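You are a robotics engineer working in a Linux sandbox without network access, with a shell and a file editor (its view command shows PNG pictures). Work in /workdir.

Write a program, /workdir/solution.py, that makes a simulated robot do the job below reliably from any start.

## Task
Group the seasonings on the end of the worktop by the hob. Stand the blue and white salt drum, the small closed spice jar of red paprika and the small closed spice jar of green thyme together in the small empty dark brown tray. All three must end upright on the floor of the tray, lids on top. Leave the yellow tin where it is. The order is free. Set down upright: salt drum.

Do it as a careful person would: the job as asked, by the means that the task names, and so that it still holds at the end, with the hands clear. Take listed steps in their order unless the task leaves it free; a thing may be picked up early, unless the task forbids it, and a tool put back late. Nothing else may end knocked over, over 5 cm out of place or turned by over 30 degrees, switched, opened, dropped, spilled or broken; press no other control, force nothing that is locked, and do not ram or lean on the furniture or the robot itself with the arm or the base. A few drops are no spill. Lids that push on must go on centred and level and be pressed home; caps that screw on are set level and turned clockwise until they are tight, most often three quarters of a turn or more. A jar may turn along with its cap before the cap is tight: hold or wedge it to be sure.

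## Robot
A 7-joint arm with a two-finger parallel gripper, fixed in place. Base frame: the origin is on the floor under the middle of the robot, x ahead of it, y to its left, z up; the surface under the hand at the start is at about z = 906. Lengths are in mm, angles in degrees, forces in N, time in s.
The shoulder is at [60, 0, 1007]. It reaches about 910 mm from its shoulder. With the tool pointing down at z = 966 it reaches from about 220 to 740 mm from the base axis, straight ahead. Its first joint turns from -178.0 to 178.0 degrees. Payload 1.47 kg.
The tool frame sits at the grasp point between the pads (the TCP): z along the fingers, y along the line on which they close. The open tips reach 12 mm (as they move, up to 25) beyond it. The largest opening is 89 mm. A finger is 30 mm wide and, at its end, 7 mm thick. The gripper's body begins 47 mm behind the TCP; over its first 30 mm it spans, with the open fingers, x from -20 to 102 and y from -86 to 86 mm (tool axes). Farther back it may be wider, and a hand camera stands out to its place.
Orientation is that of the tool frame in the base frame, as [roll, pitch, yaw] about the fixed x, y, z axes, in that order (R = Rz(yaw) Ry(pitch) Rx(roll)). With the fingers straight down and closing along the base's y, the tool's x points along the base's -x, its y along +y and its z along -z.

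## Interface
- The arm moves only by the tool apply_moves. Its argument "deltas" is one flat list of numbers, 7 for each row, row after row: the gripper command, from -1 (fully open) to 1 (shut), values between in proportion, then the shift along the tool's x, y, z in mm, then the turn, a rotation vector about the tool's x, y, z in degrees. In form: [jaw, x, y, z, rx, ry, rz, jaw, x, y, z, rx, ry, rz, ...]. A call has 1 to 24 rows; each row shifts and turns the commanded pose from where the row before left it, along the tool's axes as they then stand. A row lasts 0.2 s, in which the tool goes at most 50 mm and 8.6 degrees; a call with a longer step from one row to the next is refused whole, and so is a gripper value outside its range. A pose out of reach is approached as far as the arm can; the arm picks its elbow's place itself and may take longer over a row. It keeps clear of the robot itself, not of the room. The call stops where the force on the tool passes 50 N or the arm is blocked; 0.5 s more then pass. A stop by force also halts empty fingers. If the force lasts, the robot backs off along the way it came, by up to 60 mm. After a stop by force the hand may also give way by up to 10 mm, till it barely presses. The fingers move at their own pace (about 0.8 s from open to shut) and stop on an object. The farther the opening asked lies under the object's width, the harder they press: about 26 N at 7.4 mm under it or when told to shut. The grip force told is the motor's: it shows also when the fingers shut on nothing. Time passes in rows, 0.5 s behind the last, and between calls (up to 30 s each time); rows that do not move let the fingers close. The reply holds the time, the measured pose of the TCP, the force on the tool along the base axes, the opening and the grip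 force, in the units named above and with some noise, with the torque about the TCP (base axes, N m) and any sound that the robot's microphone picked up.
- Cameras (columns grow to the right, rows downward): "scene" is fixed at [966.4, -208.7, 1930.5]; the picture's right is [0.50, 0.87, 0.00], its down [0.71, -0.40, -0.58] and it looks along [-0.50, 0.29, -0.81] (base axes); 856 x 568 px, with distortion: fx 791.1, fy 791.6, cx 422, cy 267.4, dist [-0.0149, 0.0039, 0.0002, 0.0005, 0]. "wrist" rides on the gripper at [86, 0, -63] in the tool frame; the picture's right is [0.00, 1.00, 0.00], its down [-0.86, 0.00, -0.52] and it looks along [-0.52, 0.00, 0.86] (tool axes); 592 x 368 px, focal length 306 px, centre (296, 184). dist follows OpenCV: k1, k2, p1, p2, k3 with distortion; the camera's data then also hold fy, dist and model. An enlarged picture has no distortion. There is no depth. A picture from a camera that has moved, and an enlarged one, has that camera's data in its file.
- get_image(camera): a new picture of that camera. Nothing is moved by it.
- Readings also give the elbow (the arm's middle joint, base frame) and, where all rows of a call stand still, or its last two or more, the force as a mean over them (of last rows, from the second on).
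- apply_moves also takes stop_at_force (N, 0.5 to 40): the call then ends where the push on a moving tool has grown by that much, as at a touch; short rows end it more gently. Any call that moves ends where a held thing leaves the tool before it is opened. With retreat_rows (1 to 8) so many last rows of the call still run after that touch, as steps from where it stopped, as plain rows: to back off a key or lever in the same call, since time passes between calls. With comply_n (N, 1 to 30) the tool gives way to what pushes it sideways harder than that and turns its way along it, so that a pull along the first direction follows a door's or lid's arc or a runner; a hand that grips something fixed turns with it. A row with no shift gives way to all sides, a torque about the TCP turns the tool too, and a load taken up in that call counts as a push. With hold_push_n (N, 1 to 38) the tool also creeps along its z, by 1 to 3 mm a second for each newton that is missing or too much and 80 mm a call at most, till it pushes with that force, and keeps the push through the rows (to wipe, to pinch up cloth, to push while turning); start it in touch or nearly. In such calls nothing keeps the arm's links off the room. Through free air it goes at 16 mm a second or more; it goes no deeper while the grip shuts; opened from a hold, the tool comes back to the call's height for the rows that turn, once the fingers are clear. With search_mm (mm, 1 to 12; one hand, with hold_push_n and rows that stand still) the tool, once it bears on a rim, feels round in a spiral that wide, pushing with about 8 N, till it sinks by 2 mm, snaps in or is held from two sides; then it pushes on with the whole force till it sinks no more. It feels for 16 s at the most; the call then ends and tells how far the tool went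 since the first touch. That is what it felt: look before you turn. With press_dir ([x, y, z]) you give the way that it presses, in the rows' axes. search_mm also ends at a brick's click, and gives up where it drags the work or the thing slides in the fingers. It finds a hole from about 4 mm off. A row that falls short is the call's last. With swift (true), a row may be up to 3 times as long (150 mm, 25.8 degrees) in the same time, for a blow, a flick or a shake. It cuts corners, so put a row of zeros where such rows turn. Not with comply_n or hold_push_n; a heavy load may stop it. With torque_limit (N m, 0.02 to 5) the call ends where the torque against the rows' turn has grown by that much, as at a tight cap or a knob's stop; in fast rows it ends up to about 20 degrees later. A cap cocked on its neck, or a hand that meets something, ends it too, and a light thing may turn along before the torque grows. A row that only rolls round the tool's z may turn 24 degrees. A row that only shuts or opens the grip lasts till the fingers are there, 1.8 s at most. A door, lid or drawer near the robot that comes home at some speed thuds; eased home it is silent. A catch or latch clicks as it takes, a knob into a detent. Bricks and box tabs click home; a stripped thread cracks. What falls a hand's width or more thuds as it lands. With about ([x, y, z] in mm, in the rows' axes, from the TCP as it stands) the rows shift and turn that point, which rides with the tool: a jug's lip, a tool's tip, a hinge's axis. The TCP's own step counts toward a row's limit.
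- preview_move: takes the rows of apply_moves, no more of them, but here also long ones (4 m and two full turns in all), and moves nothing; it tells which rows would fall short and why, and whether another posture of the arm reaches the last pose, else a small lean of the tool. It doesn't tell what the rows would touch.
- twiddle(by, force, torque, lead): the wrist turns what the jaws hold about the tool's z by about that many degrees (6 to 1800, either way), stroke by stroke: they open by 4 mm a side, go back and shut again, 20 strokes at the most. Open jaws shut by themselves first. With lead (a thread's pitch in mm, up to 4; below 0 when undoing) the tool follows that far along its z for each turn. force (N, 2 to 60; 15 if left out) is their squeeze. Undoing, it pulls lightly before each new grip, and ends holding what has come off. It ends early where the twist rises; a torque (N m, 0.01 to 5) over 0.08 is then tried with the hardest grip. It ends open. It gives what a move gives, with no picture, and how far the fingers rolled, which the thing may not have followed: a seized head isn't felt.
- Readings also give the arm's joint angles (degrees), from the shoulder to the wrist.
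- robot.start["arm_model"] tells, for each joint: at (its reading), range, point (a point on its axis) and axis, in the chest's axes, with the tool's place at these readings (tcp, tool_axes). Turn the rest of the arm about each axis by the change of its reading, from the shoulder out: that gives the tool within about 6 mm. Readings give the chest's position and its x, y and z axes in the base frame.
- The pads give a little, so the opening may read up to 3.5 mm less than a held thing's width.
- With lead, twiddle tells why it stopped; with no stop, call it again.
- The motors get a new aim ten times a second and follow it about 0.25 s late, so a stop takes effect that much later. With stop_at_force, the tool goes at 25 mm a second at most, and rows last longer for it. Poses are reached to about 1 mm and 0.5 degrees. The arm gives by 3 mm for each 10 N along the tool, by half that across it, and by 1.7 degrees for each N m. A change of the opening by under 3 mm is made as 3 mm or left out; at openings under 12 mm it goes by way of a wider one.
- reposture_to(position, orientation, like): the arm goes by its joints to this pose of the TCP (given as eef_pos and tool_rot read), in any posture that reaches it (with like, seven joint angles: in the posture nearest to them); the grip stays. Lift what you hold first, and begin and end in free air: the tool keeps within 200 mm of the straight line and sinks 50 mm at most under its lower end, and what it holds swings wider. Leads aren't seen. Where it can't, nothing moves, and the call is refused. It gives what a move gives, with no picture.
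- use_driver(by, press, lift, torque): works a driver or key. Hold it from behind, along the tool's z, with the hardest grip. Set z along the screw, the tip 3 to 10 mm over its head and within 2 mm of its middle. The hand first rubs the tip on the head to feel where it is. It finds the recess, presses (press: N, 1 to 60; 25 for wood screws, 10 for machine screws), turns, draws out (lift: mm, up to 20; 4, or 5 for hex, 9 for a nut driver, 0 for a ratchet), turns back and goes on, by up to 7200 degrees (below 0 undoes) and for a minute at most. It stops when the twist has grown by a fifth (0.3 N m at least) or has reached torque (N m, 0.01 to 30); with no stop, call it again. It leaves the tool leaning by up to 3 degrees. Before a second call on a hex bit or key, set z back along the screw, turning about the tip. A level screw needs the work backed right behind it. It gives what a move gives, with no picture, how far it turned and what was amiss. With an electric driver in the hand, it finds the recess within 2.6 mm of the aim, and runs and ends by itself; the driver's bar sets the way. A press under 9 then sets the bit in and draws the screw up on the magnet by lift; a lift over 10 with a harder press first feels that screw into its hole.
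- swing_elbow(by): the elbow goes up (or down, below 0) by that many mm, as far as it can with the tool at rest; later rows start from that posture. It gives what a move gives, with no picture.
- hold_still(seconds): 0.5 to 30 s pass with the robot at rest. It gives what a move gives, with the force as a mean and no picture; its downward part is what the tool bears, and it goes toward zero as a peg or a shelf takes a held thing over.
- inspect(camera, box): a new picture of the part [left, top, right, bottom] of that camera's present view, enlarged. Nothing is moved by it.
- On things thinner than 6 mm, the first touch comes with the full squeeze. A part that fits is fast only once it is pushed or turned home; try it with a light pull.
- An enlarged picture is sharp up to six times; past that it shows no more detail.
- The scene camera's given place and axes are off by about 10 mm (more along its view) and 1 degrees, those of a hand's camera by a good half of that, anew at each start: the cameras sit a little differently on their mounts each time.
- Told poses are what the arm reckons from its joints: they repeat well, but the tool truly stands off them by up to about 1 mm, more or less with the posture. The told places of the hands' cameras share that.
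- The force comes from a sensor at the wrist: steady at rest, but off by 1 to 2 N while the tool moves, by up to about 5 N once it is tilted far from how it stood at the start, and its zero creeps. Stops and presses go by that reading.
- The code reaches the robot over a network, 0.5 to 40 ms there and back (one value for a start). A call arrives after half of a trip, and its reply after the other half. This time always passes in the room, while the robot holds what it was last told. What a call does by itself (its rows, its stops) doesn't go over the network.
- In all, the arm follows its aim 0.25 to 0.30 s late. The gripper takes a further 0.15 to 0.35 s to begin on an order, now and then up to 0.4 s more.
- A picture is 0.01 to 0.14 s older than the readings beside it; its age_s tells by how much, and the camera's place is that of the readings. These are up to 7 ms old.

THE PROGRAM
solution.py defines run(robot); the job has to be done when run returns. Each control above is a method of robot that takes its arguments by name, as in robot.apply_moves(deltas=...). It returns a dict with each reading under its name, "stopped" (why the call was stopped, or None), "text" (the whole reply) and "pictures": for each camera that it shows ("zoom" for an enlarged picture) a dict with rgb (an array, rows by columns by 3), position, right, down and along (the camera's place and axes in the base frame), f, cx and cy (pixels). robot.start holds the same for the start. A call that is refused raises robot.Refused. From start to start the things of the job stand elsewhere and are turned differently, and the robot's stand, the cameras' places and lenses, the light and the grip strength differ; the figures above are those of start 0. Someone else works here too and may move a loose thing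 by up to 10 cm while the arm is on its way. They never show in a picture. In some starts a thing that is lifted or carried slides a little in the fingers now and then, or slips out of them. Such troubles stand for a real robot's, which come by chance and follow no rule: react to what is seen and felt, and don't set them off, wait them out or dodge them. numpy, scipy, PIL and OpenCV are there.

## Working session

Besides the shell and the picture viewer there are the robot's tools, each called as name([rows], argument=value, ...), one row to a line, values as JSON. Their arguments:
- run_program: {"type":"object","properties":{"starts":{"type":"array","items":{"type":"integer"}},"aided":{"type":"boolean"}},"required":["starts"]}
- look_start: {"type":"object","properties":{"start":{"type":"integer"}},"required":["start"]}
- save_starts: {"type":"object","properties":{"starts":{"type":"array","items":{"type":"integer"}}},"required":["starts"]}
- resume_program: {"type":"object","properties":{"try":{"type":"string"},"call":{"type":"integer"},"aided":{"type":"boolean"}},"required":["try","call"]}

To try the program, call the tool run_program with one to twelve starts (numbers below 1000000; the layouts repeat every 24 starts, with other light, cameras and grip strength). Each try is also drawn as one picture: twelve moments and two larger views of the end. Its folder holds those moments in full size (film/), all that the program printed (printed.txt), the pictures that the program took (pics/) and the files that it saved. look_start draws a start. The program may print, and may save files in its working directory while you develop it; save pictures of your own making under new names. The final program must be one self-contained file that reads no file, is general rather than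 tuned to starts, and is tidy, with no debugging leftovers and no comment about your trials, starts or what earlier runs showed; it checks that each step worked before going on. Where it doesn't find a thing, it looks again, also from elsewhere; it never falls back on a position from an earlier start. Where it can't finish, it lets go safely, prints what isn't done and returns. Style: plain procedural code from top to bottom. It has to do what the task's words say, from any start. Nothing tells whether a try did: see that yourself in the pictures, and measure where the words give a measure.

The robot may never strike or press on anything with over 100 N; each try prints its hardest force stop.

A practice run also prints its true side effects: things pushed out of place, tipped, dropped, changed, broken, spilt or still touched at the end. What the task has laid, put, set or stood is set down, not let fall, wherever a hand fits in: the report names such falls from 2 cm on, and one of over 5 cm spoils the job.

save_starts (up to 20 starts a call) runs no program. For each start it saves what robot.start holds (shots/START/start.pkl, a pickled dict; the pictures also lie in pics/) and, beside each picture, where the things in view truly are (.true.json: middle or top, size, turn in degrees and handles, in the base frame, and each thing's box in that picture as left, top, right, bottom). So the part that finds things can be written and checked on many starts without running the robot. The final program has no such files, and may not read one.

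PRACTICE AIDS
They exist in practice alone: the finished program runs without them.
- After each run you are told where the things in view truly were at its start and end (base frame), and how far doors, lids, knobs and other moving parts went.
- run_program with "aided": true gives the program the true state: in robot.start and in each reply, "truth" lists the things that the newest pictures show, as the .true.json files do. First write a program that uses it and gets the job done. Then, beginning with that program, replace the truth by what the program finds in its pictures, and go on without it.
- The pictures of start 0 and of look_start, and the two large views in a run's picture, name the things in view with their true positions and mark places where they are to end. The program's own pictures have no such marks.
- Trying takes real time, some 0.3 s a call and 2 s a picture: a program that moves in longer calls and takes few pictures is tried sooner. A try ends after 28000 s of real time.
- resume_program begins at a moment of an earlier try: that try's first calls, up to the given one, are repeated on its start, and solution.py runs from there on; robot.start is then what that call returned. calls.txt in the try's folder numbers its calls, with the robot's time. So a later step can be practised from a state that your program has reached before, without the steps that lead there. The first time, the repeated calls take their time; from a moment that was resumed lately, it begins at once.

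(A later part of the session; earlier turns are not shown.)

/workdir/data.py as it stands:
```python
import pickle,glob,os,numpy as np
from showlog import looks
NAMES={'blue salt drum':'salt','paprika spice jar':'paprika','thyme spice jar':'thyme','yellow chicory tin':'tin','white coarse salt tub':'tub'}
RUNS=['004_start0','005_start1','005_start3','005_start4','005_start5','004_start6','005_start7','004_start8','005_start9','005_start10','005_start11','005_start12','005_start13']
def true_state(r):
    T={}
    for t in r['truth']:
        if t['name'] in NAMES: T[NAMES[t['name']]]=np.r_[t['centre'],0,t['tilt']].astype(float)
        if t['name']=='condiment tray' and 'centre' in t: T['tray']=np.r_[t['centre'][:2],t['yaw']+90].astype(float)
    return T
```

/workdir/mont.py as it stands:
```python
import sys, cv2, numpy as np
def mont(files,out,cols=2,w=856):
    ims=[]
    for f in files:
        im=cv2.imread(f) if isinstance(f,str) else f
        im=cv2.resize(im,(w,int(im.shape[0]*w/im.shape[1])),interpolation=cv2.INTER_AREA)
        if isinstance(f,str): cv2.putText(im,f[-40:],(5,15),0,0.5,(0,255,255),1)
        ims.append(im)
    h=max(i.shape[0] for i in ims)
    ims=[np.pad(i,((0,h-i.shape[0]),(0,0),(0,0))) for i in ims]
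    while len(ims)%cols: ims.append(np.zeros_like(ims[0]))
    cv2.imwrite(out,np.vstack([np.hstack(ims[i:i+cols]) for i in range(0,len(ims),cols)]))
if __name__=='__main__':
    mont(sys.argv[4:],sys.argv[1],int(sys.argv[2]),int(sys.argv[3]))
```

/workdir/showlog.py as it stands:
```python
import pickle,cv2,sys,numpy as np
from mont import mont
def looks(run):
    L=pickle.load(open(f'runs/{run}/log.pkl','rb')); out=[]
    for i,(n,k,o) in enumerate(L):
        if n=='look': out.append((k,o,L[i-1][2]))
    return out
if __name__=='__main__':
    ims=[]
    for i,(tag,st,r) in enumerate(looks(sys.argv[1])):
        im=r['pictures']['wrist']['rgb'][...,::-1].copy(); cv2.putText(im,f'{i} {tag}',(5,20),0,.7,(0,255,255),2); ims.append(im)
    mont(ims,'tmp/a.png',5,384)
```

```bash
cd /workdir && cat parts/d_see.py
```

```text
# ---------------------------------------------------------------- pictures

def make_view(picture):
    """A picture with its camera's data."""
    return {'rgb': picture['rgb'].astype('f4'), 'eye': np.array(picture['position'], float),
            'axes': np.column_stack([picture[key] for key in ('right', 'down', 'along')]),
            'focal': picture['f'], 'centre': np.array([picture['cx'], picture['cy']]) - 0.5,
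            'bend': picture.get('dist', [0])[0], 'mount': np.zeros(6), 'fingers': []}


def project(view, points, mount=None):
    """Pixels of points. The mount is the camera's shift and turn from where it is said to be."""
    mount = view['mount'] if mount is None else mount
    local = (points - view['eye'] - view['axes'] @ mount[:3]) @ (view['axes'] @ cv2.Rodrigues(np.radians(mount[3:]))[0])
    xy = local[..., :2] / np.maximum(local[..., 2:], 1)
    if view['bend']:
        xy = xy * (1 + view['bend'] * np.minimum(dot(xy, xy), 2)[..., None])
    return view['centre'] + view['focal'] * xy


def sample(image, pixels):
    """Values of an image at pixels (N, M, 2); zero outside of it."""
    return cv2.remap(image, np.clip(pixels, -9, 9999).astype('f4'), None, cv2.INTER_LINEAR)


def finger_hulls(world):
    """Points round each finger, where the hand now is."""
    half, tip = world['reading']['width'] / 2, finger_reach(world['reading']['width'])
    finger = np.vstack([grid([-16, 16], [half - 1, half + 9], [tip + 1]),
                        grid([-16, 16], [half - 3, half + 22], [tip - 45])])
    return [world['pose'][:3] + (finger * [1, side, 1]) @ world['axes'].T for side in (-1, 1)]


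def open_pixels(view, things):
    """Mask of the pixels that neither the fingers nor the given things cover."""
    mask = np.ones(view['rgb'].shape[:2], 'u1')
    for hull in view['fingers'] + [placed(pose, thing_surface(name)) for name, pose in things.items()]:
        if ((hull - view['eye']) @ view['axes'][:, 2]).max() > 0:
            cv2.fillConvexPoly(mask, cv2.convexHull(np.clip(project(view, hull), -9000, 9000).astype('i4')), 0)
    return cv2.erode(mask, np.ones((7, 7))).astype('f4')


def in_front(view, name, pose, things):
    """Those of the things that may hide the named one."""
    def distance(at):
        return np.linalg.norm((at[:3] - view['eye'])[:2])
    return {other: at for other, at in things.items()
            if other != name and other in SIZES and (name not in SIZES or distance(at) < distance(pose))}


def tints(rgb):
    """Logarithms of red over green, of green over blue and of brightness."""
    logs = np.log(np.concatenate([rgb, rgb.mean(-1, keepdims=True)], -1) + 8)
    return np.stack([logs[..., 0] - logs[..., 1], logs[..., 1] - logs[..., 2], logs[..., 3]], -1)


def worktop_tint(views, worktop=None):
    """The worktop's colour in a camera's pictures; it stands in for a white balance."""
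    if worktop is None:
        seen = np.vstack([tints(view['rgb'][2::4, 2::4]).reshape(-1, 3) for view in views])
    else:
        spots = placed(worktop, grid(np.arange(30, 650, 10), np.arange(10, 360, 10), [0]))[:, None]
        seen = np.vstack([tints(sample(view['rgb'], project(view, spots)))[:, 0] for view in views])
    red, yellow, light = seen.T
    tan = (red > 0.07) & (red < 0.32) & (yellow > 0.24 - 0.1 * (worktop is not None)) & (yellow < 0.62) & (light > 3.8)
    return np.median(seen[tan], axis=0) if tan.sum() > 50 else WORKTOP_TINT


def sort_colours(view, tint):
    """Give a view maps of how well each pixel fits each colour."""
    seen = tints(cv2.GaussianBlur(view['rgb'], (0, 0), 0.8)) - tint + WORKTOP_TINT * [1, 1, 0]
    red, yellow, light = np.moveaxis(seen.astype('f4'), -1, 0)
    lime = 0.4 * yellow - red
    dull = ramp(yellow, -0.15, -0.05) * ramp(red, 0.35, 0.22)
    view['colours'] = {
        'any': np.ones_like(light),
        'red': ramp(red, 0.24, 0.42),
        'green': ramp(lime, 0.05, 0.14) * ramp(yellow, 0.2, 0.33) * ramp(light, 0.3, 0.05),
        'yellow': ramp(lime, 0.04, 0.11) * ramp(yellow, 0.34, 0.48) * ramp(light, -0.25, 0.1),
        'blue': ramp(yellow, 0.03, -0.15),
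        'white': ramp(light, 0.15, 0.5) * ramp(yellow, 0.42, 0.28),
        'grey': dull * ramp(yellow, 0.22, 0.13) * ramp(red, 0.1, 0.04) * ramp(light, 0.45, 0.15),
        'dark': dull * ramp(yellow + 0.35 * light, 0.17, 0.03),
        'tan': ramp(yellow, 0.18, 0.3) * ramp(np.abs(lime), 0.12, 0.06) * ramp(light, -0.8, -0.5),
        'sheen': ramp(2 * lime + light, -0.1, 1.4) * ramp(yellow, 0.2, 0.35),
    }


# ---------------------------------------------------------------- finding things by their colours

def find_worktop(views):
    """The worktop's frame, and by how much it beats the best guess that is turned otherwise."""
    x, y = np.meshgrid(*[np.arange(-1500, 1500, 5.0)] * 2)
    total = 0
    for view in views:
        layers = np.dstack([view['colours'][key] for key in ('tan', 'dark', 'sheen', 'any')])
        pixels = project(view, np.dstack([x, y, np.full(x.shape, TOP)]))
        total = total + sample(layers * open_pixels(view, {})[..., None], pixels)
    plan = total[..., :3] / np.maximum(total[..., 3:], 1)
    plan[..., 2] = cv2.morphologyEx(plan[..., 2], cv2.MORPH_TOPHAT, np.ones((7, 7)))

    def best_place(angle, step, plan):
        u, v = np.meshgrid(*[np.arange(-1300, 1500, step)] * 2)
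        pattern = np.zeros((int(1080 / step), int(900 / step), 3), 'f4')
        for corners, weights in WORKTOP_ZONES:
            u0, u1, v0, v1 = np.round((np.array(corners) + 120) / step).astype(int)
            pattern[v0:v1, u0:u1] += weights
        seen = sample(plan, (turned(np.dstack([u, v]), angle) + 1500) / 5)
        score = cv2.matchTemplate(seen, pattern, cv2.TM_CCORR) * (step / 100) ** 2
        origin = np.dstack([u, v])[:score.shape[0], :score.shape[1]] + 120 - step / 2
        score[(np.linalg.norm(origin + [250, 200], axis=-1) > 950) | (origin < 0).all(-1)] = -np.inf
        return score.max(), angle, turned(origin.reshape(-1, 2)[score.argmax()], angle)

    blurred = cv2.GaussianBlur(plan, (0, 0), 1.0)
    guesses = sorted((best_place(angle, 10.0, blurred) for angle in range(0, 360, 3)), key=lambda g: -g[0])
    rival = next(guess for guess in guesses if abs(wrap(guess[1] - guesses[0][1])) > 20)
    _, angle, origin = max((best_place(guesses[0][1] + turn, 5.0, plan) for turn in range(-2, 3)), key=lambda g: g[0])
    return np.r_[origin, TOP, angle, 0], guesses[0][0] - rival[0]


def colour_parts(name):
    """A thing's two parts: points and their normals in its own axes, and the colours that they may have."""
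    if name == 'tray':
        spots = grid(np.linspace(-1, 1, 7), np.linspace(-1, 1, 5))
        border = spots[np.abs(spots).max(1) == 1]
        parts = [np.c_[xy, np.full(len(xy), level)] for xy, level in
                 ((spots * (TRAY_HALF - 8), TRAY_HEIGHT - 5), (border * (TRAY_HALF + 10), 10))]
        return [(points, 0 * points + UP, colours) for points, colours in zip(parts, COLOURS[name][1:])]
    (radius, height), (band, lid_colours, body_colours) = SIZES[name], COLOURS[name]
    top = CAP_RADIUS if name in JARS else radius
    out = np.c_[turned(np.array([1.0, 0]), np.arange(0, 360, 30)), np.zeros(12)]
    lid = np.vstack([out * (top - 2.5), out[::2] * top / 2]) + UP * height / 2
    upper = np.vstack([out * top + UP * (level - height / 2) for level in np.arange(height - 9, band + 8, -22)] or [out[:0]])
    body = np.vstack([out * radius + UP * (level - height / 2) for level in np.linspace(5, band, 4)])
    return [(np.vstack([lid, upper]), np.vstack([0 * lid + UP, unit(upper * [1, 1, 0])]), lid_colours),
            (body, unit(body * [1, 1, 0]), body_colours)]


def colour_match(views, masks, name, poses):
    """How well each pose shows a thing's colours, from 0 to 1."""
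    def part_match(images, poses, points, normals):
        points, normals = placed(poses, points), normals @ np.swapaxes(body_axes(poses), -1, -2)
        hits, seen = 1, 3
        for view, image in zip(views, images):
            values = sample(image, project(view, points))
            facing = np.maximum(dot(normals, unit(view['eye'] - points)), 0)
            hits, seen = hits + dot(facing, values[..., 0]), seen + dot(facing, values[..., 1])
        return hits / seen

    match = 1
    for points, normals, colours in colour_parts(name):
        fits = [np.minimum(sum(share * view['colours'][key] for key, share in colours.items()), 1) for view in views]
        images = [np.dstack([fit * mask, mask]) for fit, mask in zip(fits, masks)]
        match = match * np.concatenate([part_match(images, part, points, normals) for part in in_parts(poses, 2000)])
    return np.sqrt(match)


def colour_peaks(views, masks, name, poses, count):
    """Yields the poses that match best and lie apart, each improved on a finer grid."""
    match = colour_match(views, masks, name, poses)
    for _ in range(count):
        pose = poses[match.argmax()]
        match[np.linalg.norm((poses - pose)[:, :2], axis=1) < (22 if name in WANTED else 35)] = 0
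        if name == 'tray':
            near = grid(*[np.arange(-9, 10, 2)] * 2, [0], np.arange(-9, 10, 3), [0])
        elif is_upright(pose):
            near = grid(*[np.arange(-9, 10, 1.5)] * 2, [0], [0], [0])
        else:
            near = grid(*[np.arange(-9, 10, 3)] * 2, [0, 8, 16], np.arange(-12, 13, 6), np.arange(-16, 17, 8))
        fine = colour_match(views, masks, name, pose + near)
        weights = np.exp((fine - fine.max()) / 0.01)
        yield pose + weights @ near / weights.sum()


def resting_poses(world, name, tilts=(0,)):
    """Poses all over the end of the worktop, the tray's floor included."""
    step, headings = (12, range(0, 180, 15)) if name == 'tray' else (14, range(0, 360, 24)) if any(tilts) else (8, [0])
    edge = 45 if name == 'tray' else 0
    poses = grid(np.arange(edge, 660 - edge, step), np.arange(edge, 390 - 1.3 * edge, step), [TOP], headings, tilts)
    poses[:, :2] = from_frame(world['worktop'], poses)
    if name != 'tray':
        poses[:, 2] = floor_level(world, poses) + half_height(name, poses)
    return poses


# ---------------------------------------------------------------- fitting outlines to edges

def cylinder_edges(radius, low, high, eye, ends):
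    """Points and directions of the edges that a cylinder shows to an eye, in its own axes."""
    out = np.c_[turned(np.array([1.0, 0]), np.arange(0, 360, 12)), np.zeros(30)]
    faces = out @ eye > radius
    points, ways = [], []
    for level, shows, bevel in ((low, eye[2] < low, 1.3 * (radius > CAP_RADIUS)), (high, eye[2] > high, 0))[:ends]:
        points += list(((radius - bevel) * out + level * UP)[faces != shows])
        ways += list(np.cross(UP, out)[faces != shows])
    if np.hypot(*eye[:2]) > radius + 0.1 * abs(eye[2]):
        for side, level in grid([-1, 1], np.arange(low + 4, high, 10)):
            angle = np.arctan2(eye[1], eye[0]) + side * np.arccos(radius / np.hypot(*eye[:2]))
            points.append([radius * np.cos(angle), radius * np.sin(angle), level])
            ways.append(UP)
    elif ends == 1:
        return [], []
    return points, ways


def model_edges(name, eye):
    """Points and directions of the edges that a thing, the tray or the worktop shows to an eye."""
    points, ways = [], []
    if name == 'worktop':
        for a, b in WORKTOP_EDGES:
            count = int(np.linalg.norm(b - a) / 25)
            points += list(np.linspace(a, b, count))
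            ways += [unit(b - a)] * count
    elif name == 'tray':
        for angle, share in grid([0, 90, 180, 270], np.linspace(-0.95, 0.95, 12)):
            out = np.r_[turned(np.array([1.0, 0]), angle), 0]
            way = np.cross(UP, out)
            points.append(out * np.r_[TRAY_HALF - 1.8, 0] + share * way * np.r_[TRAY_HALF - TRAY_CORNER, 0] + TRAY_HEIGHT * UP)
            ways.append(way)
    else:
        radius, height = SIZES[name]
        points, ways = cylinder_edges(radius, -height / 2, height / 2 - 27 * (name in JARS), eye, 2 - (name in JARS))
        if name in JARS:
            cap = cylinder_edges(CAP_RADIUS, height / 2 - CAP_HEIGHT, height / 2, eye, 2)
            points, ways = points + cap[0], ways + cap[1]
    return np.reshape(points, (-1, 3)), np.reshape(ways, (-1, 3))


def find_edges(view, name, pose, things, reach):
    """The model's points in sight, and for each the best edge within reach: pixel, normal and weight."""
    local, ways = model_edges(name, (view['eye'] - pose[:3]) @ body_axes(pose))
    points = placed(pose, local)
    pixels = project(view, points)
    shown = sample(open_pixels(view, in_front(view, name, pose, things)), np.vstack([pixels, [0, 0]])[:, None])[:-1, 0] > 0.99
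    if not shown.any():
        return local[:0], pixels[:0], pixels[:0], np.zeros(0)
    local, ways, points, pixels = local[shown], ways[shown], points[shown], pixels[shown]
    along = unit(project(view, placed(pose, local + ways)) - pixels)
    normals = along[:, ::-1] * [1, -1]
    scale = view['focal'] / np.linalg.norm(points - view['eye'], axis=1, keepdims=True)
    span = np.clip(reach * scale, 1.5, 24)
    steps = np.arange(-np.ceil(span.max()) - 2, np.ceil(span.max()) + 2.1, 0.5)
    lines = pixels[:, None] + steps[:, None] * normals[:, None]
    colours = np.mean([sample(view['rgb'], lines + k * along[:, None]) for k in (-2, -1, 0, 1, 2)], axis=0)
    change = (colours[:, 4:] - colours[:, :-4]) / ((colours[:, 4:] + colours[:, :-4]).mean(-1, keepdims=True) / 2 + 25)
    strength = np.hypot(change.mean(-1), 3 * change.std(-1))
    before, here, after, steps = strength[:, :-2], strength[:, 1:-1], strength[:, 2:], steps[3:-3]
    inside = sample(view['colours']['any'], lines)
    peaks = (here >= np.maximum(before, after)) & (np.abs(steps) <= span) & (inside[:, 6:] * inside[:, :-6] > 0.99)
    best = np.arange(len(local)), (peaks * np.sqrt(here) * np.exp(-0.5 * (steps / span) ** 2)).argmax(1)
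    a, b, c = before[best], here[best], after[best]
    offset = steps[best[1]] + 0.25 * np.clip((c - a) / np.maximum(2 * b - a - c, 1e-6), -1, 1)
    return local, pixels + offset[:, None] * normals, normals / np.maximum(scale, 1), peaks[best] * ramp(b, 0.05, 0.3)


def freedoms(name, pose):
    """The ways in which the pose of a thing at rest may be wrong, each by a likely amount."""
    ways = np.diag([10.0, 10, 4, 6, 4])
    return ways[[0, 1, 3]] if name not in SIZES else ways[:2] if is_upright(pose) else ways


def fit_edges(views, poses, things, reaches, calibrate=False):
    """Shift the poses, and the camera's mount if asked, till the outlines lie on the edges."""
    first = dict(poses)
    ways = {name: freedoms(name, pose) for name, pose in poses.items()}
    cuts = np.cumsum([len(ways[name]) for name in first])

    def unpack(x):
        *steps, mount = np.split(x, cuts)
        return {name: first[name] + step @ ways[name] for name, step in zip(first, steps)}, mount * MOUNT_SPREAD if calibrate else None

    def misses(x):
        now, mount = unpack(x)
        return np.concatenate([0.5 * x] + [weight * dot(project(view, placed(now[name], local), mount) - pixels, normals)
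                                           for view, name, (local, pixels, normals, weight) in edges])

    x = np.r_[np.zeros(cuts[-1]), (views[0]['mount'] / MOUNT_SPREAD)[:6 * calibrate]]
    for reach in reaches:
        edges = [(view, name, find_edges(view, name, pose, {**things, **poses}, reach))
                 for view in views for name, pose in poses.items()]
        x = least_squares(misses, x, loss='cauchy', f_scale=reach / 4, max_nfev=10).x
        poses, mount = unpack(x)
        for view in views if calibrate else ():
            view['mount'] = mount
    return poses


def edge_support(views, name, pose, things):
    """How many points of an outline are in sight, and the share of them that lie on an edge."""
    weights = np.concatenate([find_edges(view, name, pose, things, 1.6)[3] for view in views])
    return len(weights), weights.sum() / max(len(weights), 1)


# ---------------------------------------------------------------- knowing where things are

def weigh_up(views, masks, name, guess, others):
    """A guess fitted to the edges, with the evidence for it: 0 to 1 each for its outline and its colours."""
    pose = fit_edges(views, {name: guess}, others, (14, 7, 4, 2.5) if len(views) > 1 else (7, 4, 2.5))[name]
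    count, support = edge_support(views, name, pose, others)
    return pose, support * ramp(count, 0, ENOUGH_EDGE), colour_match(views, masks, name, pose[None])[0]


def guesses(world, views, masks, name):
    """Yields poses at which a thing may be, the likely ones first: upright, then leaning or lying."""
    if name in known_poses(world):
        yield known_poses(world)[name]
    yield from colour_peaks(views, masks, name, resting_poses(world, name), 3 if name in WANTED else 12)
    if name in WANTED:
        yield from colour_peaks(views, masks, name, resting_poses(world, name, (25, 58, 90)), 3)


def locate(world, views, name, others):
    """A thing's pose from several views, or None."""
    masks = [open_pixels(view, others) for view in views]
    finds = []
    for guess in guesses(world, views, masks, name):
        finds.append(weigh_up(views, masks, name, guess, others))
        pose, edges, colours = max(finds, key=lambda find: find[1] + find[2])
        if len(finds) > 1 and edges > 0.7 and colours > 0.5:
            break
    return pose if edges > 0.4 and colours > 0.3 else None


def known_poses(world):
    return {**world['things'], **({} if world['tray'] is None else {'tray': world['tray']})}


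def note_pose(world, name, pose):
    if name == 'tray':
        world['tray'] = pose
    else:
        world['things'][name] = pose


def calibrate(world, views):
    """Work out the worktop's frame and colour and the wrist camera's true mount from views of the same scene."""
    for _ in range(2):
        world['tint'] = worktop_tint(views, world['worktop'])
        for view in views:
            sort_colours(view, world['tint'])
        world['worktop'] = find_worktop(views)[0]
    poses = {}
    for name in COLOURS:
        masks = [open_pixels(view, poses) for view in views]
        poses[name] = next(colour_peaks(views, masks, name, resting_poses(world, name), 1))
    world['worktop'] = fit_edges(views, {**poses, 'worktop': world['worktop']}, {}, (12, 8, 5, 3), True)['worktop']


def locate_all(world, views):
    """Note the poses of the tray and all things; returns the names of those that were not found."""
    found = {}
    for name in COLOURS:
        pose = locate(world, views, name, found)
        if pose is not None:
            found[name] = pose
    world['tray'] = found.get('tray', world['tray'])
    for name, pose in found.items():
        if name in SIZES and is_upright(pose):
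            pose[2:] = floor_level(world, pose) + SIZES[name][1] / 2, 0, 0
    found = fit_edges(views, {**found, 'worktop': world['worktop']}, {}, (5, 3, 2, 2), not world['calibrated'])
    world.update(worktop=found.pop('worktop'), mount=views[0]['mount'])
    world['things'] = {name: pose for name, pose in world['things'].items() if name not in WANTED}
    for name, pose in found.items():
        note_pose(world, name, pose)
    return [name for name in COLOURS if name not in found]


def review(world, view, focus):
    """Check the known poses against one view and refine those in focus; returns whether anything has moved."""
    moved = False
    for name, known in known_poses(world).items():
        others = {other: pose for other, pose in world['things'].items() if other != name}
        if name == world['held'] or edge_support([view], name, known, others)[0] < ENOUGH_EDGE:
            continue
        masks = [open_pixels(view, in_front(view, name, known, others))]
        pose, edges, colours = weigh_up([view], masks, name, known, others)
        if edges < (0.87 if name == 'tray' else 0.62):
            poses = resting_poses(world, name)
            poses = poses[np.linalg.norm((poses - known)[:, :2], axis=1) < 115]
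            rival = weigh_up([view], masks, name, next(colour_peaks([view], masks, name, poses, 1)), others)
            if rival[1] > max(edges + 0.05, 0.62) and rival[2] > max(colours + 0.05, 0.45):
                pose, edges, colours = rival
        shift = np.linalg.norm((pose - known)[:2])
        if edges < (0.45 if name in focus else 0.3) - 0.12 * world['doubts'].count(name):
            world['doubts'].append(name)
            raise Trouble(f'the {name} is not where it was')
        if edges > 0.62 and shift > (5 if name in focus else 10):
            note_pose(world, name, pose)
            moved = True
        elif edges > 0.62 and name in focus:
            note_pose(world, name, (pose + known) / 2)
    return moved


def measure_slide(world, view):
    """How far the held thing has slid out along its axis; a deep grip has the mark out of sight."""
    name = world['held']
    pose = held_pose(world['pose'], world['grip'])
    (radius, height), (colour, bands) = SIZES[name], LID_MARKS[name]
    eye = (view['eye'] - pose[:3]) @ body_axes(pose)
    front = turned(unit(eye[:2]) * (CAP_RADIUS if name in JARS else radius), np.arange(-30, 31, 5))
    levels, slides = np.arange(0.25, height + 6, 0.5), np.arange(-6, 50, 0.5)
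    pixels = project(view, placed(pose, np.c_[front, np.zeros(len(front))] + (levels - height / 2)[:, None, None] * UP))
    mask = open_pixels({**view, 'fingers': []}, in_front(view, name, pose, world['things']))
    marked, seen = sample(view['colours'][colour] * mask, pixels).mean(1), sample(mask, pixels).mean(1)
    fit = 1
    for low, high, shows in bands:
        band = (levels + slides[:, None] > low) & (levels + slides[:, None] < high)
        share = band @ marked / (band @ seen + 1)
        fit = fit * (share if shows else 1 - share)
    return slides[fit.argmax()] if fit.max() > 0.45 else 0.0
```

```bash
cd /workdir && cat parts/z_dev.py dev.py && ls && ls runs
```

```text
# ================= development wrapper
import pickle, time, copy, sys, contextlib, traceback
LOG=[]; STATE={}
NAMES={'blue salt drum':'salt','paprika spice jar':'paprika','thyme spice jar':'thyme','yellow chicory tin':'tin','white coarse salt tub':'tub'}
np.set_printoptions(suppress=True,linewidth=200)
class Rec:
    def __init__(s,r): s.r=r; s.start=r.start; s.Refused=r.Refused; LOG.append(('start',{},r.start))
    def __getattr__(s,n):
        def f(**k):
            o=getattr(s.r,n)(**k); LOG.append((n,k,o))
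            if 't' in o: STATE['t']=o['t']
            if o.get('truth'): STATE.setdefault('truth',{}).update(_truth(o['truth']))
            if o.get('stopped') and k.get('stop_at_force')!=3: print('   STOP',n,o['stopped'],o['t'],o['eef_pos'],o['ft_force'],o['width'])
            if o.get('sound') or 'thud' in o.get('text',''): print('   SOUND',o.get('sound'),o.get('t'))
            return o
        return f
def _truth(tr):
    T={}
    for t in tr:
        if t['name'] in NAMES: T[NAMES[t['name']]]=np.r_[t['centre'],0,t['tilt']]
        if t['name']=='condiment tray' and 'centre' in t: T['tray']=np.r_[t['centre'][:2],TOP,t['yaw']+90,0]
    return T
def _errs(world,names=None):
    T=STATE.get('truth',{}); P=known_poses(world)
    return ' '.join(n[:3]+str(np.r_[(P[n]-T[n])[:3 if n==world['held'] else 2],[(P[n][3]-T[n][3]+90)%180-90][:n=='tray'],[P[n][4],T[n][4]][:2*int(max(abs(P[n][4]),T[n][4])>3)]].round(1).tolist()).replace(' ','') for n in P if n in T and (names is None or n in names))
def _snap(world): return copy.deepcopy({k:v for k,v in world.items() if k!='reading'}|{'width':world['reading']['width']})
def _wrap(name,after):
    f=globals()[name]
    def g(*a,**k):
        t0=time.process_time(); r=f(*a,**k); after(r,time.process_time()-t0,*a); return r
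    globals()[name]=g
_look=look
def look(robot,world):
    v=_look(robot,world); LOG.append(('look',sys._getframe(1).f_code.co_name,_snap(world))); return v
_n=lambda: sum(l[0]=='look' for l in LOG)-1
_wrap('find_worktop',lambda r,dt,V: print('worktop',len(V),r[0].round(),round(float(r[1]),1)))
_wrap('locate_all',lambda r,dt,w,V: print('survey',STATE.get('t'),'look',_n(),'missing',r,_errs(w),'mount',w['mount'].round(1)))
_wrap('choose_transfer',lambda p,dt,w: p and print('PLAN',STATE.get('t'),p['name'],p['aim'],round(p['cost']),p['grip'].round(),p['grasp'].round(),p['place'].round(),round(dt,1)))
_wrap('review',lambda r,dt,w,v,f: (r or f) and print('  review',_n(),'MOVED' if r else '',_errs(w,None if r else list(f)+[w['held']]),round(dt,1)))
_wrap('follow_load',lambda r,dt,w,v: r and print('  SLIDE',_n(),r,w['reading']['width'],_errs(w,[w['held']])))
_wrap('lower',lambda r,dt,rb,w,p: print('  touch',round(float(r),1),w['reading']['ft_force'],w['reading']['width']))
_run=run
def run(robot):
    robot=Rec(robot)
    try:
        with open('out.txt','w') as f, contextlib.redirect_stdout(f):
            try: _run(robot)
            except Exception: traceback.print_exc(file=f)
            print('END',STATE.get('t'),len(LOG))
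    finally: pickle.dump(LOG,open('log.pkl','wb'))
import time,sys,pickle
from data import *
import kit
from mont import mont
for f in ('a_head','b_plan','d_see'): exec(compile(open(f'/workdir/parts/{f}.py').read(),f,'exec'))
def view_of(l):
    tag,st,r=l; v=make_view(r['pictures']['wrist']); v['fingers']=finger_hulls({'pose':st['pose'],'axes':st['axes'],'reading':{'width':st['width']}}); return v
def truths(ls):
    T={}
    for l in ls: T.update(true_state(l[2]))
    for n in T:
        if n in SIZES and l[1]['held']!=n: T[n][2]=TOP+SIZES[n][1]/2+4*(T[n][2]-TOP-SIZES[n][1]/2>2); T[n][4]=0
    if 'tray' in T: T['tray']=np.r_[T['tray'][:2],TOP,T['tray'][2],0]
    return T
def draw(view,poses,edges=(),z=2):
    im=cv2.resize((255*(view['rgb'][...,::-1]/255)**0.7).astype('u1'),None,fx=z,fy=z,interpolation=cv2.INTER_CUBIC)
    for n,p in poses.items():
        l,_=model_edges(n,(view['eye']-p[:3])@body_axes(p))
        for q in project(view,placed(p,l)):
            if np.abs(q).max()<2000: cv2.circle(im,tuple(((q+.5)*z-.5).round().astype(int).tolist()),1,(0,255,0),-1)
    for v,n,(l,f,nn,w) in edges:
        if v is view:
            for q,ww in zip(f,w):
                if ww>0.2: cv2.circle(im,tuple(((q+.5)*z-.5).round().astype(int).tolist()),1,(255,0,255),-1)
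    for h in view['fingers']: cv2.polylines(im,[cv2.convexHull((np.clip(project(view,h),-3000,3000)*z).astype('i4'))],True,(255,255,0))
    return im
def true_worktop(run,L=None):
    s=int(run.split('start')[1])%24; L=L or looks(run)
    K={t['name']:t['centre'] for tag,st,r in L for t in r['truth'] if 'knob' in t['name']}
    a=kit.YAW[s]
    return np.r_[np.array(K['front right ring knob'][:2])-turned(np.array([105.,405]),a),TOP,a,0]

np.set_printoptions(suppress=True,linewidth=220)
def shot_worktop(s):
    R,t=kit.frame(s%24); return np.r_[R@[250,-390]+t,TOP,kit.YAW[s%24],0]
def plan_map(w,routes=(),title=''):
    im=np.full((560,800,3),255,'u1'); P=lambda p:tuple((to_frame(w['worktop'],np.asarray(p))*[1,-1]+[100,500]).round().astype(int).tolist())
    for b in ROOM: cv2.rectangle(im,(int(b[0,0]+100),int(500-b[1,0])),(int(b[0,1]+100),int(500-b[1,1])),(200,200,200) if b[2,0] else (90,90,90))
    C={'salt':(255,0,0),'paprika':(0,0,255),'thyme':(0,160,0),'tin':(0,200,230),'tub':(150,150,150)}
    cv2.polylines(im,[np.array([P(from_frame(w['tray'],TRAY_HALF*k)) for k in([1,1],[1,-1],[-1,-1],[-1,1])])],True,(0,60,120),2)
    for n,p in w['things'].items(): cv2.circle(im,P(p),SIZES[n][0],C[n],-1)
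    for n,r in routes:
        cv2.polylines(im,[np.array([P(p) for p in r])],False,C[n],2)
        for p in r: cv2.line(im,P(p),P(p[:2]+turned(np.array([30.,0]),p[3])),(0,0,0),1)
    cv2.putText(im,title,(5,25),0,.8,(0,0,0),2); return im
def wlooks(run):
    L=pickle.load(open(f'/workdir/runs/{run}/log.pkl','rb')); out=[]
    for i,(n,k,w) in enumerate(L):
        if n=='look':
            r=L[i-1][2]; w['reading']=next(o for m,_,o in L[i::-1] if m!='look' and 'eef_pos' in o); v=make_view(r['pictures']['wrist']); v.update(pose=w['pose'],fingers=finger_hulls(w),mount=w['mount'])
            sort_colours(v,worktop_tint([v]) if w['tint'] is None else w['tint']); out.append((k,w,v,r))
    return out
def label(v,t):
    im=(255*(v['rgb'][...,::-1]/255)**0.7).astype('u1'); cv2.putText(im,t,(5,22),0,.7,(0,255,255),2); return im
build.sh
col.py
data.py
dev.py
kit.py
mont.py
parts
parts_v1
parts_v2
pics
rect.py
runs
shots
showlog.py
solution.py
start0
summ.py
summ2.py
t1.py
t10.py
t11.py
t12.py
t12b.py
t13.py
t14.py
t15.py
t16.py
t17.py
t18.py
t2.py
t3.py
t4.py
t5.py
t6.py
t7.py
t8.py
t9.py
tmp
tri.py
tri2.py
003_start2
004_start0
004_start6
004_start8
005_start1
005_start10
005_start11
005_start12
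005_start13
005_start3
005_start4
005_start5
005_start7
005_start9
007_start0
007_start3
008_start49
008_start50
008_start52
008_start53
008_start54
008_start55
008_start60
008_start62
```

```bash
cd /workdir && for s in 50 53 54 55 62; do echo "=== $s"; cut -c1-220 runs/008_start$s/out.txt | head -60; done; cat data.py mont.py
```

```text
=== 50
worktop 2 [ 551. -146.  900.   46.    0.] 13.4
worktop 4 [ 562. -134.  900.   45.    0.] 12.0
worktop 4 [ 562. -134.  900.   45.    0.] 12.1
survey 33.9 look 4 missing [] sal[1.8,1.2] tin[1.5,0.8] tub[0.7,0.6] pap[2.0,-0.1] thy[1.7,0.1] tra[2.9,1.5,0.7] mount [-3.5  4.1 -8.6  0.2  0.5 -0.1]
PLAN 33.9 paprika tray 10 [-4.  0. 17. 12.] [683.  76. 965. -10.  12.] [547.  -3. 969. -10.  12.] 2.2
  review 6  pap[1.6,0.2] 0.1
  review 7  pap[1.3,0.4] 0.1
  review 10  pap[1.4,-0.1,0.2] tra[1.5,1.6,0.7] 0.1
  touch 0.3 [0.2, 0.3, 0.4] 39.7
  review 11  pap[1.1,0.4] 0.1
PLAN 80.9 thyme tray 17 [-2.  0.  7. 12.] [438. 189. 955.  20.  12.] [498.  -8. 959.  20.  12.] 2.9
  review 13  thy[1.6,0.5] 0.1
  review 14  thy[1.5,0.6] 0.0
  review 18  pap[0.8,0.9] thy[1.3,0.4,0.6] tra[0.9,1.7,0.6] 0.1
  touch -0.2 [0.7, 0.5, 0.2] 39.7
  review 19  thy[1.0,0.8] 0.1
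PLAN 118.8 salt tray 13 [-15.   0.  17.  42.] [701. 263. 985. -10.  42.] [518.  63. 989. -70.  42.] 1.3
  review 21  sal[1.7,1.3] 0.1
   STOP apply_moves stopped in row 10: the force on the tool changed by as much as was asked; the commanded pose now lies on the row's line, as far along as the tool got 134.9 [699.2, 265.0, 990.4] [-0.8, -0.1, -0.1] 88.
Letting go and looking again: a move was stopped: stopped in row 10: the force on the tool changed by as much as was asked; the commanded pose now lies on the row's line, as far along as the tool got.
survey 170.8 look 25 missing [] tin[1.2,1.0] tub[0.5,0.5] sal[0.9,0.8] pap[1.4,0.9] thy[1.3,1.1] tra[2.4,1.3,1.6] mount [-3.5  4.1 -8.6  0.2  0.5 -0.1]
PLAN 170.8 salt tray 14 [ 15.   0.  17. -42.] [703. 264. 985. 170. -42.] [519.  62. 989. 110. -42.] 1.1
  review 27  sal[2.3,0.4] 0.1
   STOP apply_moves stopped in row 10: the force on the tool changed by as much as was asked; the commanded pose now lies on the row's line, as far along as the tool got 191.4 [702.3, 264.8, 990.5] [-0.3, 0.4, -0.2] 88.7
Letting go and looking again: a move was stopped: stopped in row 10: the force on the tool changed by as much as was asked; the commanded pose now lies on the row's line, as far along as the tool got.
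survey 237.4 look 31 missing [] tin[1.1,1.2] tub[0.4,0.4] sal[0.7,1.1] pap[1.3,1.1] thy[1.3,1.3] tra[2.3,1.4,1.4] mount [-3.5  4.1 -8.6  0.2  0.5 -0.1]
PLAN 237.4 salt tray 16 [ 17.   0.  28. -32.] [706. 264. 995. 140. -32.] [519.  63. 999. 110. -32.] 1.2
  review 33  sal[1.6,0.3] 0.1
  review 34  sal[2.1,-0.1] 0.0
  SLIDE 35 36.0 68.8 sal[0.3,-2.1,0.9]
Letting go and looking again: the salt has slipped in the fingers.
  touch 1.1 [0.4, 0.7, -0.3] 68.8
survey 315.0 look 40 missing [] tin[1.5,0.7] tub[0.7,0.5] sal[1.6,0.2] pap[1.3,0.5] thy[1.2,0.9] tra[2.1,1.5,1.2] mount [-3.5  4.1 -8.6  0.2  0.5 -0.1]
PLAN 315.0 salt tray 17 [-17.   0.  28.  32.] [709. 266. 995. -40.  32.] [519.  62. 999. -70.  32.] 1.3
  review 42  sal[1.6,0.3] 0.1
  review 43  sal[1.6,0.3] 0.0
Letting go and looking again: the thyme is not where it was.
  touch 36.9 [-0.1, 0.8, -3.4] 69.8
survey 383.6 look 52 missing [] tin[1.1,1.0] tub[0.4,0.5] sal[1.4,0.9] pap[1.9,-0.0] thy[1.3,-0.8] tra[0.2,29.7,89.3] mount [-3.5  4.1 -8.6  0.2  0.5 -0.1]
PLAN 383.6 paprika tray 19 [ 0.  0. 18.  0.] [ 521.  -27.  965. -130.    0.] [425.  -2. 969. -90.   0.] 5.0
  review 54  pap[2.6,1.5] 0.2
  review 55  pap[2.6,1.5] 0.2
  review 58  pap[0.8,3.0,-3.0] tra[0.2,29.7,89.3] 0.1
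  touch -3.5 [0.1, 0.7, 0.0] 39.7
  review 59  pap[1.6,1.8] 0.2
PLAN 434.5 thyme tray 23 [ 0.  0. 18.  0.] [482. -59. 965. -30.   0.] [460. -35. 969. -30.   0.] 3.3
  review 61  thy[0.5,0.3] 0.1
  review 62  thy[-0.5,1.1] 0.1
Letting go and looking again: the tray is not where it was.
  touch -4.0 [0.0, 0.5, 0.3] 39.7
survey 507.6 look 69 missing [] tin[1.5,1.0] tub[0.7,0.9] sal[1.5,0.5] pap[2.2,0.0] thy[1.9,1.4] tra[1.4,2.1,-0.5] mount [-3.5  4.1 -8.6  0.2  0.5 -0.1]
PLAN 507.6 thyme tray 24 [  2.   0.   7. -12.] [567. -51. 955. 150. -12.] [ 455.   33.  959. -140.  -12.] 9.1
  review 71  thy[2.2,1.1] 0.1
  review 72  thy[2.2,0.9] 0.0
  SLIDE 73 4.5 39.7 thy[1.1,-0.5,-4.2]
  review 86  pap[2.1,0.4] thy[1.4,0.7,-4.4] tra[2.5,1.9,-0.4] 0.1
  touch -3.9 [-0.7, 0.8, 0.4] 39.7
  review 87  thy[1.7,1.2] 0.1
PLAN 586.0 salt tray 8 [ 0.  0. 22.  0.] [ 521.   60.  985. -120.    0.] [491. -26. 989. -50.   0.] 0.8
  review 89  sal[1.6,1.0] 0.1
=== 53
worktop 2 [ 527. -113.  900.   45.    0.] 21.4
worktop 4 [520. -99. 900.  45.   0.] 13.3
worktop 4 [520. -99. 900.  45.   0.] 13.3
survey 27.5 look 4 missing [] sal[-2.6,-0.2] tin[-2.9,-1.2] tub[-0.8,-1.8] pap[-3.0,0.2] thy[-0.9,-0.7] tra[-3.7,1.3,-0.3] mount [-0.6  0.2  2.8  0.1  0.2  0.8]
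PLAN 27.5 paprika tray 8 [ 0.  0. 18.  0.] [ 541.   -7.  965. -120.    0.] [ 403.  106.  969. -120.    0.] 1.3
  review 6  pap[-2.4,0.3] 0.1
  review 7  pap[-1.8,0.6] 0.0
  review 10  pap[-0.4,-0.4,0.5] tra[-2.8,1.0,-0.1] 0.0
  touch 0.4 [0.2, -0.1, 0.2] 39.6
  review 11  pap[-1.7,-0.1] 0.1
PLAN 70.2 thyme tray 24 [  2.   0.   7. -12.] [ 602.  450.  955. -120.  -12.] [ 436.  141.  959. -120.  -12.] 2.4
  review 13  thy[-1.4,-0.9] 0.1
  review 14  thy[-1.1,-0.4] 0.0
  review 18  pap[-1.9,0.1] thy[-0.2,-0.8,0.1] tra[-2.8,1.0,-0.1] 0.0
  touch 0.4 [-0.4, -0.4, 0.5] 40.0
  review 19  thy[-1.5,-0.9] 0.1
PLAN 107.7 salt tray 5 [ 0.  0. 22.  0.] [578. 157. 985. -50.   0.] [469.  79. 989. -50.   0.] 0.1
  review 21  sal[-2.3,0.0] 0.1
  review 22  sal[-2.2,0.5] 0.0
  SLIDE 24 45.0 69.2 sal[-4.0,1.0,-2.1]
Letting go and looking again: the salt has slipped in the fingers.
While letting go: there is no clear way for the hand.
survey 158.9 look 29 missing [] tin[-2.7,-1.3] tub[-0.9,-2.3] sal[-2.4,-0.3] pap[-3.2,1.9] thy[-2.3,0.8] tra[-2.8,2.0,-0.4] mount [-0.6  0.2  2.8  0.1  0.2  0.8]
PLAN 158.9 salt tray 6 [ 0.  0. 22.  0.] [526. 118. 985. 120.   0.] [451.  72. 989. 120.   0.] 0.2
  review 31  sal[-1.8,-0.8] 0.1
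  review 32  sal[-1.4,-1.3] 0.1
  review 34  sal[-0.1,-0.8,1.7] pap[-2.2,1.3] thy[-1.5,0.7] tra[-0.8,3.0,0.6] 0.1
  touch 2.3 [0.4, -0.2, -5.5] 69.2
  review 35  sal[-1.5,-1.3] 0.1
survey 217.9 look 39 missing [] tin[-3.0,-1.2] tub[-1.2,-1.7] sal[-3.2,0.5] pap[-3.1,0.8] thy[-2.6,0.1] tra[-3.8,1.4,0.6] mount [-0.6  0.2  2.8  0.1  0.2  0.8]
The salt drum, the paprika jar and the thyme jar stand in the tray.
END 217.9 156
=== 54
worktop 2 [ 205. -146.  900.  269.    0.] 8.0
Letting go and looking again: there is no clear way for the hand.
Letting go and looking again: there is no clear way for the hand.
Letting go and looking again: there is no clear way for the hand.
Letting go and looking again: there is no clear way for the hand.
Letting go and looking again: there is no clear way for the hand.
Letting go and looking again: there is no clear way for the hand.
Letting go and looking again: there is no clear way for the hand.
Letting go and looking again: there is no clear way for the hand.
Letting go and looking again: there is no clear way for the hand.
Letting go and looking again: there is no clear way for the hand.
Letting go and looking again: there is no clear way for the hand.
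Letting go and looking again: there is no clear way for the hand.
Not done: not seen standing in the tray: paprika, thyme, salt.
END 48.6 42
=== 55
worktop 2 [398. 242. 900.  90.   0.] 4.5
worktop 3 [398. 242. 900.  90.   0.] 5.7
worktop 4 [398. 242. 900.  90.   0.] 4.3
worktop 5 [398. 242. 900.  90.   0.] 8.6
worktop 4 [392. 252. 900.  90.   0.] 11.3
worktop 4 [392. 252. 900.  90.   0.] 11.3
survey 48.5 look 7 missing [] sal[-1.9,0.8] tin[-2.0,1.3] tub[-1.8,-0.5] pap[-1.4,1.0] thy[-1.7,-0.2] tra[-1.0,1.7,-0.1] mount [ 1.8 -5.1  8.5  0.3  0.  -0.2]
PLAN 48.5 paprika tray 11 [ 0.  0. 18.  0.] [300. 517. 965. -70.   0.] [103. 447. 969. -70.   0.] 2.5
  review 9 MOVED sal[-6.1,10.0] tin[-2.0,1.3] tub[-1.8,-0.5] pap[-1.9,1.8] thy[-1.7,-0.2] tra[-1.0,1.7,-0.1] 0.1
PLAN 78.5 paprika tray 7 [ 0.  0. 18.  0.] [299. 518. 965. -70.   0.] [174. 397. 969. -70.   0.] 1.2
  review 11  pap[-2.0,2.0] 0.1
  review 12  pap[-2.2,2.3] 0.0
  review 15  pap[-1.2,2.3,0.8] tra[-1.5,1.3,-0.1] 0.0
  touch 0.7 [-0.3, -0.1, 0.5] 39.5
  review 16  pap[-1.7,1.7] 0.1
PLAN 107.7 thyme tray 20 [-2.  0.  7. 12.] [ 78. 676. 955.  70.  12.] [201. 436. 959.  70.  12.] 2.3
  review 17 MOVED sal[-1.8,0.7] tin[-2.0,1.3] tub[-1.8,-0.5] pap[-1.7,1.7] thy[-1.7,-0.2] tra[-1.5,1.3,-0.1] 0.1
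PLAN 120.6 thyme tray 19 [-2.  0.  7. 12.] [ 78. 676. 955.  70.  12.] [201. 436. 959.  70.  12.] 2.3
  review 19  thy[-2.2,-0.1] 0.1
  review 20  thy[-2.3,-0.4] 0.0
  SLIDE 21 16.0 39.9 thy[-1.4,-0.8,0.9]
Letting go and looking again: the thyme has slipped in the fingers.
  touch 2.9 [0.1, -0.1, 0.5] 39.5
survey 178.3 look 26 missing [] tin[-2.5,0.3] tub[-2.0,-0.4] sal[-1.6,1.1] pap[-0.8,0.5] thy[-2.3,-0.1] tra[-0.8,1.9,0.1] mount [ 1.8 -5.1  8.5  0.3  0.  -0.2]
PLAN 178.3 thyme tray 17 [-2.  0.  7. 12.] [ 77. 675. 955. 100.  12.] [201. 436. 959.  70.  12.] 1.8
  review 28  thy[-2.4,-0.1] 0.1
  review 29  thy[-2.5,-0.4] 0.0
  review 33 MOVED tin[-2.5,0.3] tub[-2.0,-0.4] sal[-1.6,1.1] pap[5.2,30.5] thy[-5.5,-19.2,39.8,-0.6,12.0] tra[-31.2,-4.8,-89.2] 0.1
  review 34 MOVED tin[-2.5,0.3] tub[-2.0,-0.4] sal[-1.6,1.1] pap[5.2,30.5] thy[4.6,-17.0,40.8,0.6,10.0] tra[-3.9,-4.9,2.9] 0.1
Letting go and looking again: the paprika is not where it was.
  touch 37.9 [-0.2, -0.1, 1.7] 36.0
survey 254.0 look 40 missing [] tin[-2.9,0.4] tub[-2.3,-0.0] sal[-1.9,1.1] pap[-0.8,1.3] thy[-1.8,0.1] tra[-1.4,1.8,-0.3] mount [ 1.8 -5.1  8.5  0.3  0.  -0.2]
PLAN 254.0 thyme tray 21 [-3.  0.  7. 22.] [107. 443. 955.  80.  22.] [147. 383. 959.  90.  22.] 3.2
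  review 42  thy[-2.2,-0.5] 0.0
  review 43  thy[-2.4,-0.5] 0.0
  SLIDE 45 46.5 36.0 thy[-1.1,-3.6,-7.0]
Letting go and looking again: the thyme has slipped in the fingers.
  touch -7.6 [0.1, 0.3, 1.6] 36.0
survey 320.2 look 50 missing [] tin[-2.7,0.1] tub[-1.9,-0.2] sal[-1.7,1.1] pap[-0.5,1.6] thy[-1.4,0.5] tra[-1.3,2.0,-0.0] mount [ 1.8 -5.1  8.5  0.3  0.  -0.2]
PLAN 320.2 salt tray 18 [  7.   0.  32. -12.] [234. 641. 995. 210. -12.] [ 85. 360. 999. 200. -12.] 4.7
  review 52  sal[-0.6,1.8] 0.1
  review 53  sal[0.1,2.2] 0.0
  SLIDE 55 3.5 67.5 sal[-1.5,0.1,-0.6]
  review 59  sal[-0.6,0.2,-0.7,0.1,4.0] pap[-0.5,1.6] thy[-1.4,0.5] tra[0.2,1.9,-0.2] 0.1
  touch 1.2 [0.2, 0.1, -5.3] 67.5
  review 60 MOVED tin[3.7,9.0] tub[-1.9,-0.2] sal[0.2,1.9] pap[-0.5,1.6] thy[-1.4,0.5] tra[0.2,1.9,-0.2] 0.1
survey 391.0 look 64 missing [] tin[-2.1,1.2] tub[-1.8,0.1] sal[-0.8,1.3] pap[-0.8,1.7] thy[-1.4,0.2] tra[-1.1,3.1,-0.2] mount [ 1.8 -5.1  8.5  0.3  0.  -0.2]
The salt drum, the paprika jar and the thyme jar stand in the tray.
END 391.0 249
=== 62
worktop 2 [592. -99. 900.  44.   0.] 12.8
worktop 4 [589. -95. 900.  44.   0.] 12.1
worktop 4 [589. -95. 900.  44.   0.] 12.1
survey 29.8 look 4 missing [] sal[-0.5,0.3] tin[-1.3,0.5] tub[-4.0,-1.0] pap[-0.8,-0.5] thy[-2.5,-0.4] tra[-3.1,-0.2,-0.2] mount [-0.5  1.4 -9.3  0.3 -0.6 -0.9]
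PLAN 29.8 paprika tray 7 [ 0.  0. 18.  0.] [650. 114. 965. 140.   0.] [503. 196. 969. 140.   0.] 1.4
  review 6  pap[-0.7,-0.6] 0.1
  review 7  pap[-0.3,-1.0] 0.0
  review 10  pap[-0.3,0.2,0.1] tra[-1.5,-0.9,-0.0] 0.1
  touch 0.1 [-0.4, -0.1, 0.1] 39.5
  review 11  pap[-0.1,-0.9] 0.1
PLAN 74.7 thyme tray 19 [-3.  0.  7. 22.] [656. 404. 955.  70.  22.] [527. 237. 959.  60.  22.] 2.0
  review 13  thy[-1.9,-0.8] 0.1
  review 14  thy[-1.4,-0.9] 0.0
  SLIDE 15 30.0 35.5 thy[0.8,2.6,12.5]
Letting go and looking again: the thyme has slipped in the fingers.
  touch 12.9 [-0.6, -0.1, 1.1] 35.5
survey 136.5 look 20 missing [] tin[-1.1,-0.0] tub[-2.7,-1.0] sal[-0.2,-0.4] pap[-0.8,-1.5] thy[-2.3,0.3] tra[-1.0,-0.9,-0.1] mount [-0.5  1.4 -9.3  0.3 -0.6 -0.9]
PLAN 136.5 thyme tray 20 [  3.   0.   7. -22.] [ 652.  401.  955. -110.  -22.] [ 527.  236.  959. -120.  -22.] 2.2
  review 22  thy[-1.3,0.5] 0.1
  review 23  thy[-0.5,1.2] 0.0
  review 27  pap[-0.5,-1.4] thy[0.0,0.1,-0.7] tra[0.4,-0.7,0.2] 0.2
  touch 7.1 [-1.2, -0.6, 0.7] 40.1
  review 28  thy[-0.3,0.4] 0.2
PLAN 189.8 salt tray 13 [-12.   0.  30.  22.] [771. 152. 995. -10.  22.] [575. 184. 999. -10.  22.] 0.8
  review 30  sal[-0.4,-0.4] 0.1
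  review 31  sal[-1.1,-0.3] 0.1
  review 34  sal[-2.7,0.5,0.5,-0.1,4.0] pap[-1.5,-1.4] thy[-0.3,0.4] tra[-0.9,-0.4,-0.0] 0.0
  touch 3.3 [-0.1, -0.3, -4.1] 68.0
  review 35 MOVED tin[-1.1,-0.0] tub[-2.7,-1.0] sal[-1.1,-0.4] pap[-1.5,-1.4] thy[-0.3,0.4] tra[-0.9,-0.4,-0.0] 0.1
survey 256.1 look 39 missing [] tin[-1.1,0.9] tub[-2.9,0.2] sal[-1.4,-0.1] pap[-1.9,-1.2] thy[-2.0,-0.3] tra[-1.1,-1.5,0.0] mount [-0.5  1.4 -9.3  0.3 -0.6 -0.9]
The salt drum, the paprika jar and the thyme jar stand in the tray.
END 256.1 167
import pickle,glob,os,numpy as np
from showlog import looks
NAMES={'blue salt drum':'salt','paprika spice jar':'paprika','thyme spice jar':'thyme','yellow chicory tin':'tin','white coarse salt tub':'tub'}
RUNS=['004_start0','005_start1','005_start3','005_start4','005_start5','004_start6','005_start7','004_start8','005_start9','005_start10','005_start11','005_start12','005_start13']
def true_state(r):
    T={}
    for t in r['truth']:
        if t['name'] in NAMES: T[NAMES[t['name']]]=np.r_[t['centre'],0,t['tilt']].astype(float)
        if t['name']=='condiment tray' and 'centre' in t: T['tray']=np.r_[t['centre'][:2],t['yaw']+90].astype(float)
    return T
import sys, cv2, numpy as np
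def mont(files,out,cols=2,w=856):
    ims=[]
    for f in files:
        im=cv2.imread(f) if isinstance(f,str) else f
        im=cv2.resize(im,(w,int(im.shape[0]*w/im.shape[1])),interpolation=cv2.INTER_AREA)
        if isinstance(f,str): cv2.putText(im,f[-40:],(5,15),0,0.5,(0,255,255),1)
        ims.append(im)
    h=max(i.shape[0] for i in ims)
    ims=[np.pad(i,((0,h-i.shape[0]),(0,0),(0,0))) for i in ims]
    while len(ims)%cols: ims.append(np.zeros_like(ims[0]))
    cv2.imwrite(out,np.vstack([np.hstack(ims[i:i+cols]) for i in range(0,len(ims),cols)]))
if __name__=='__main__':
    mont(sys.argv[4:],sys.argv[1],int(sys.argv[2]),int(sys.argv[3]))
```

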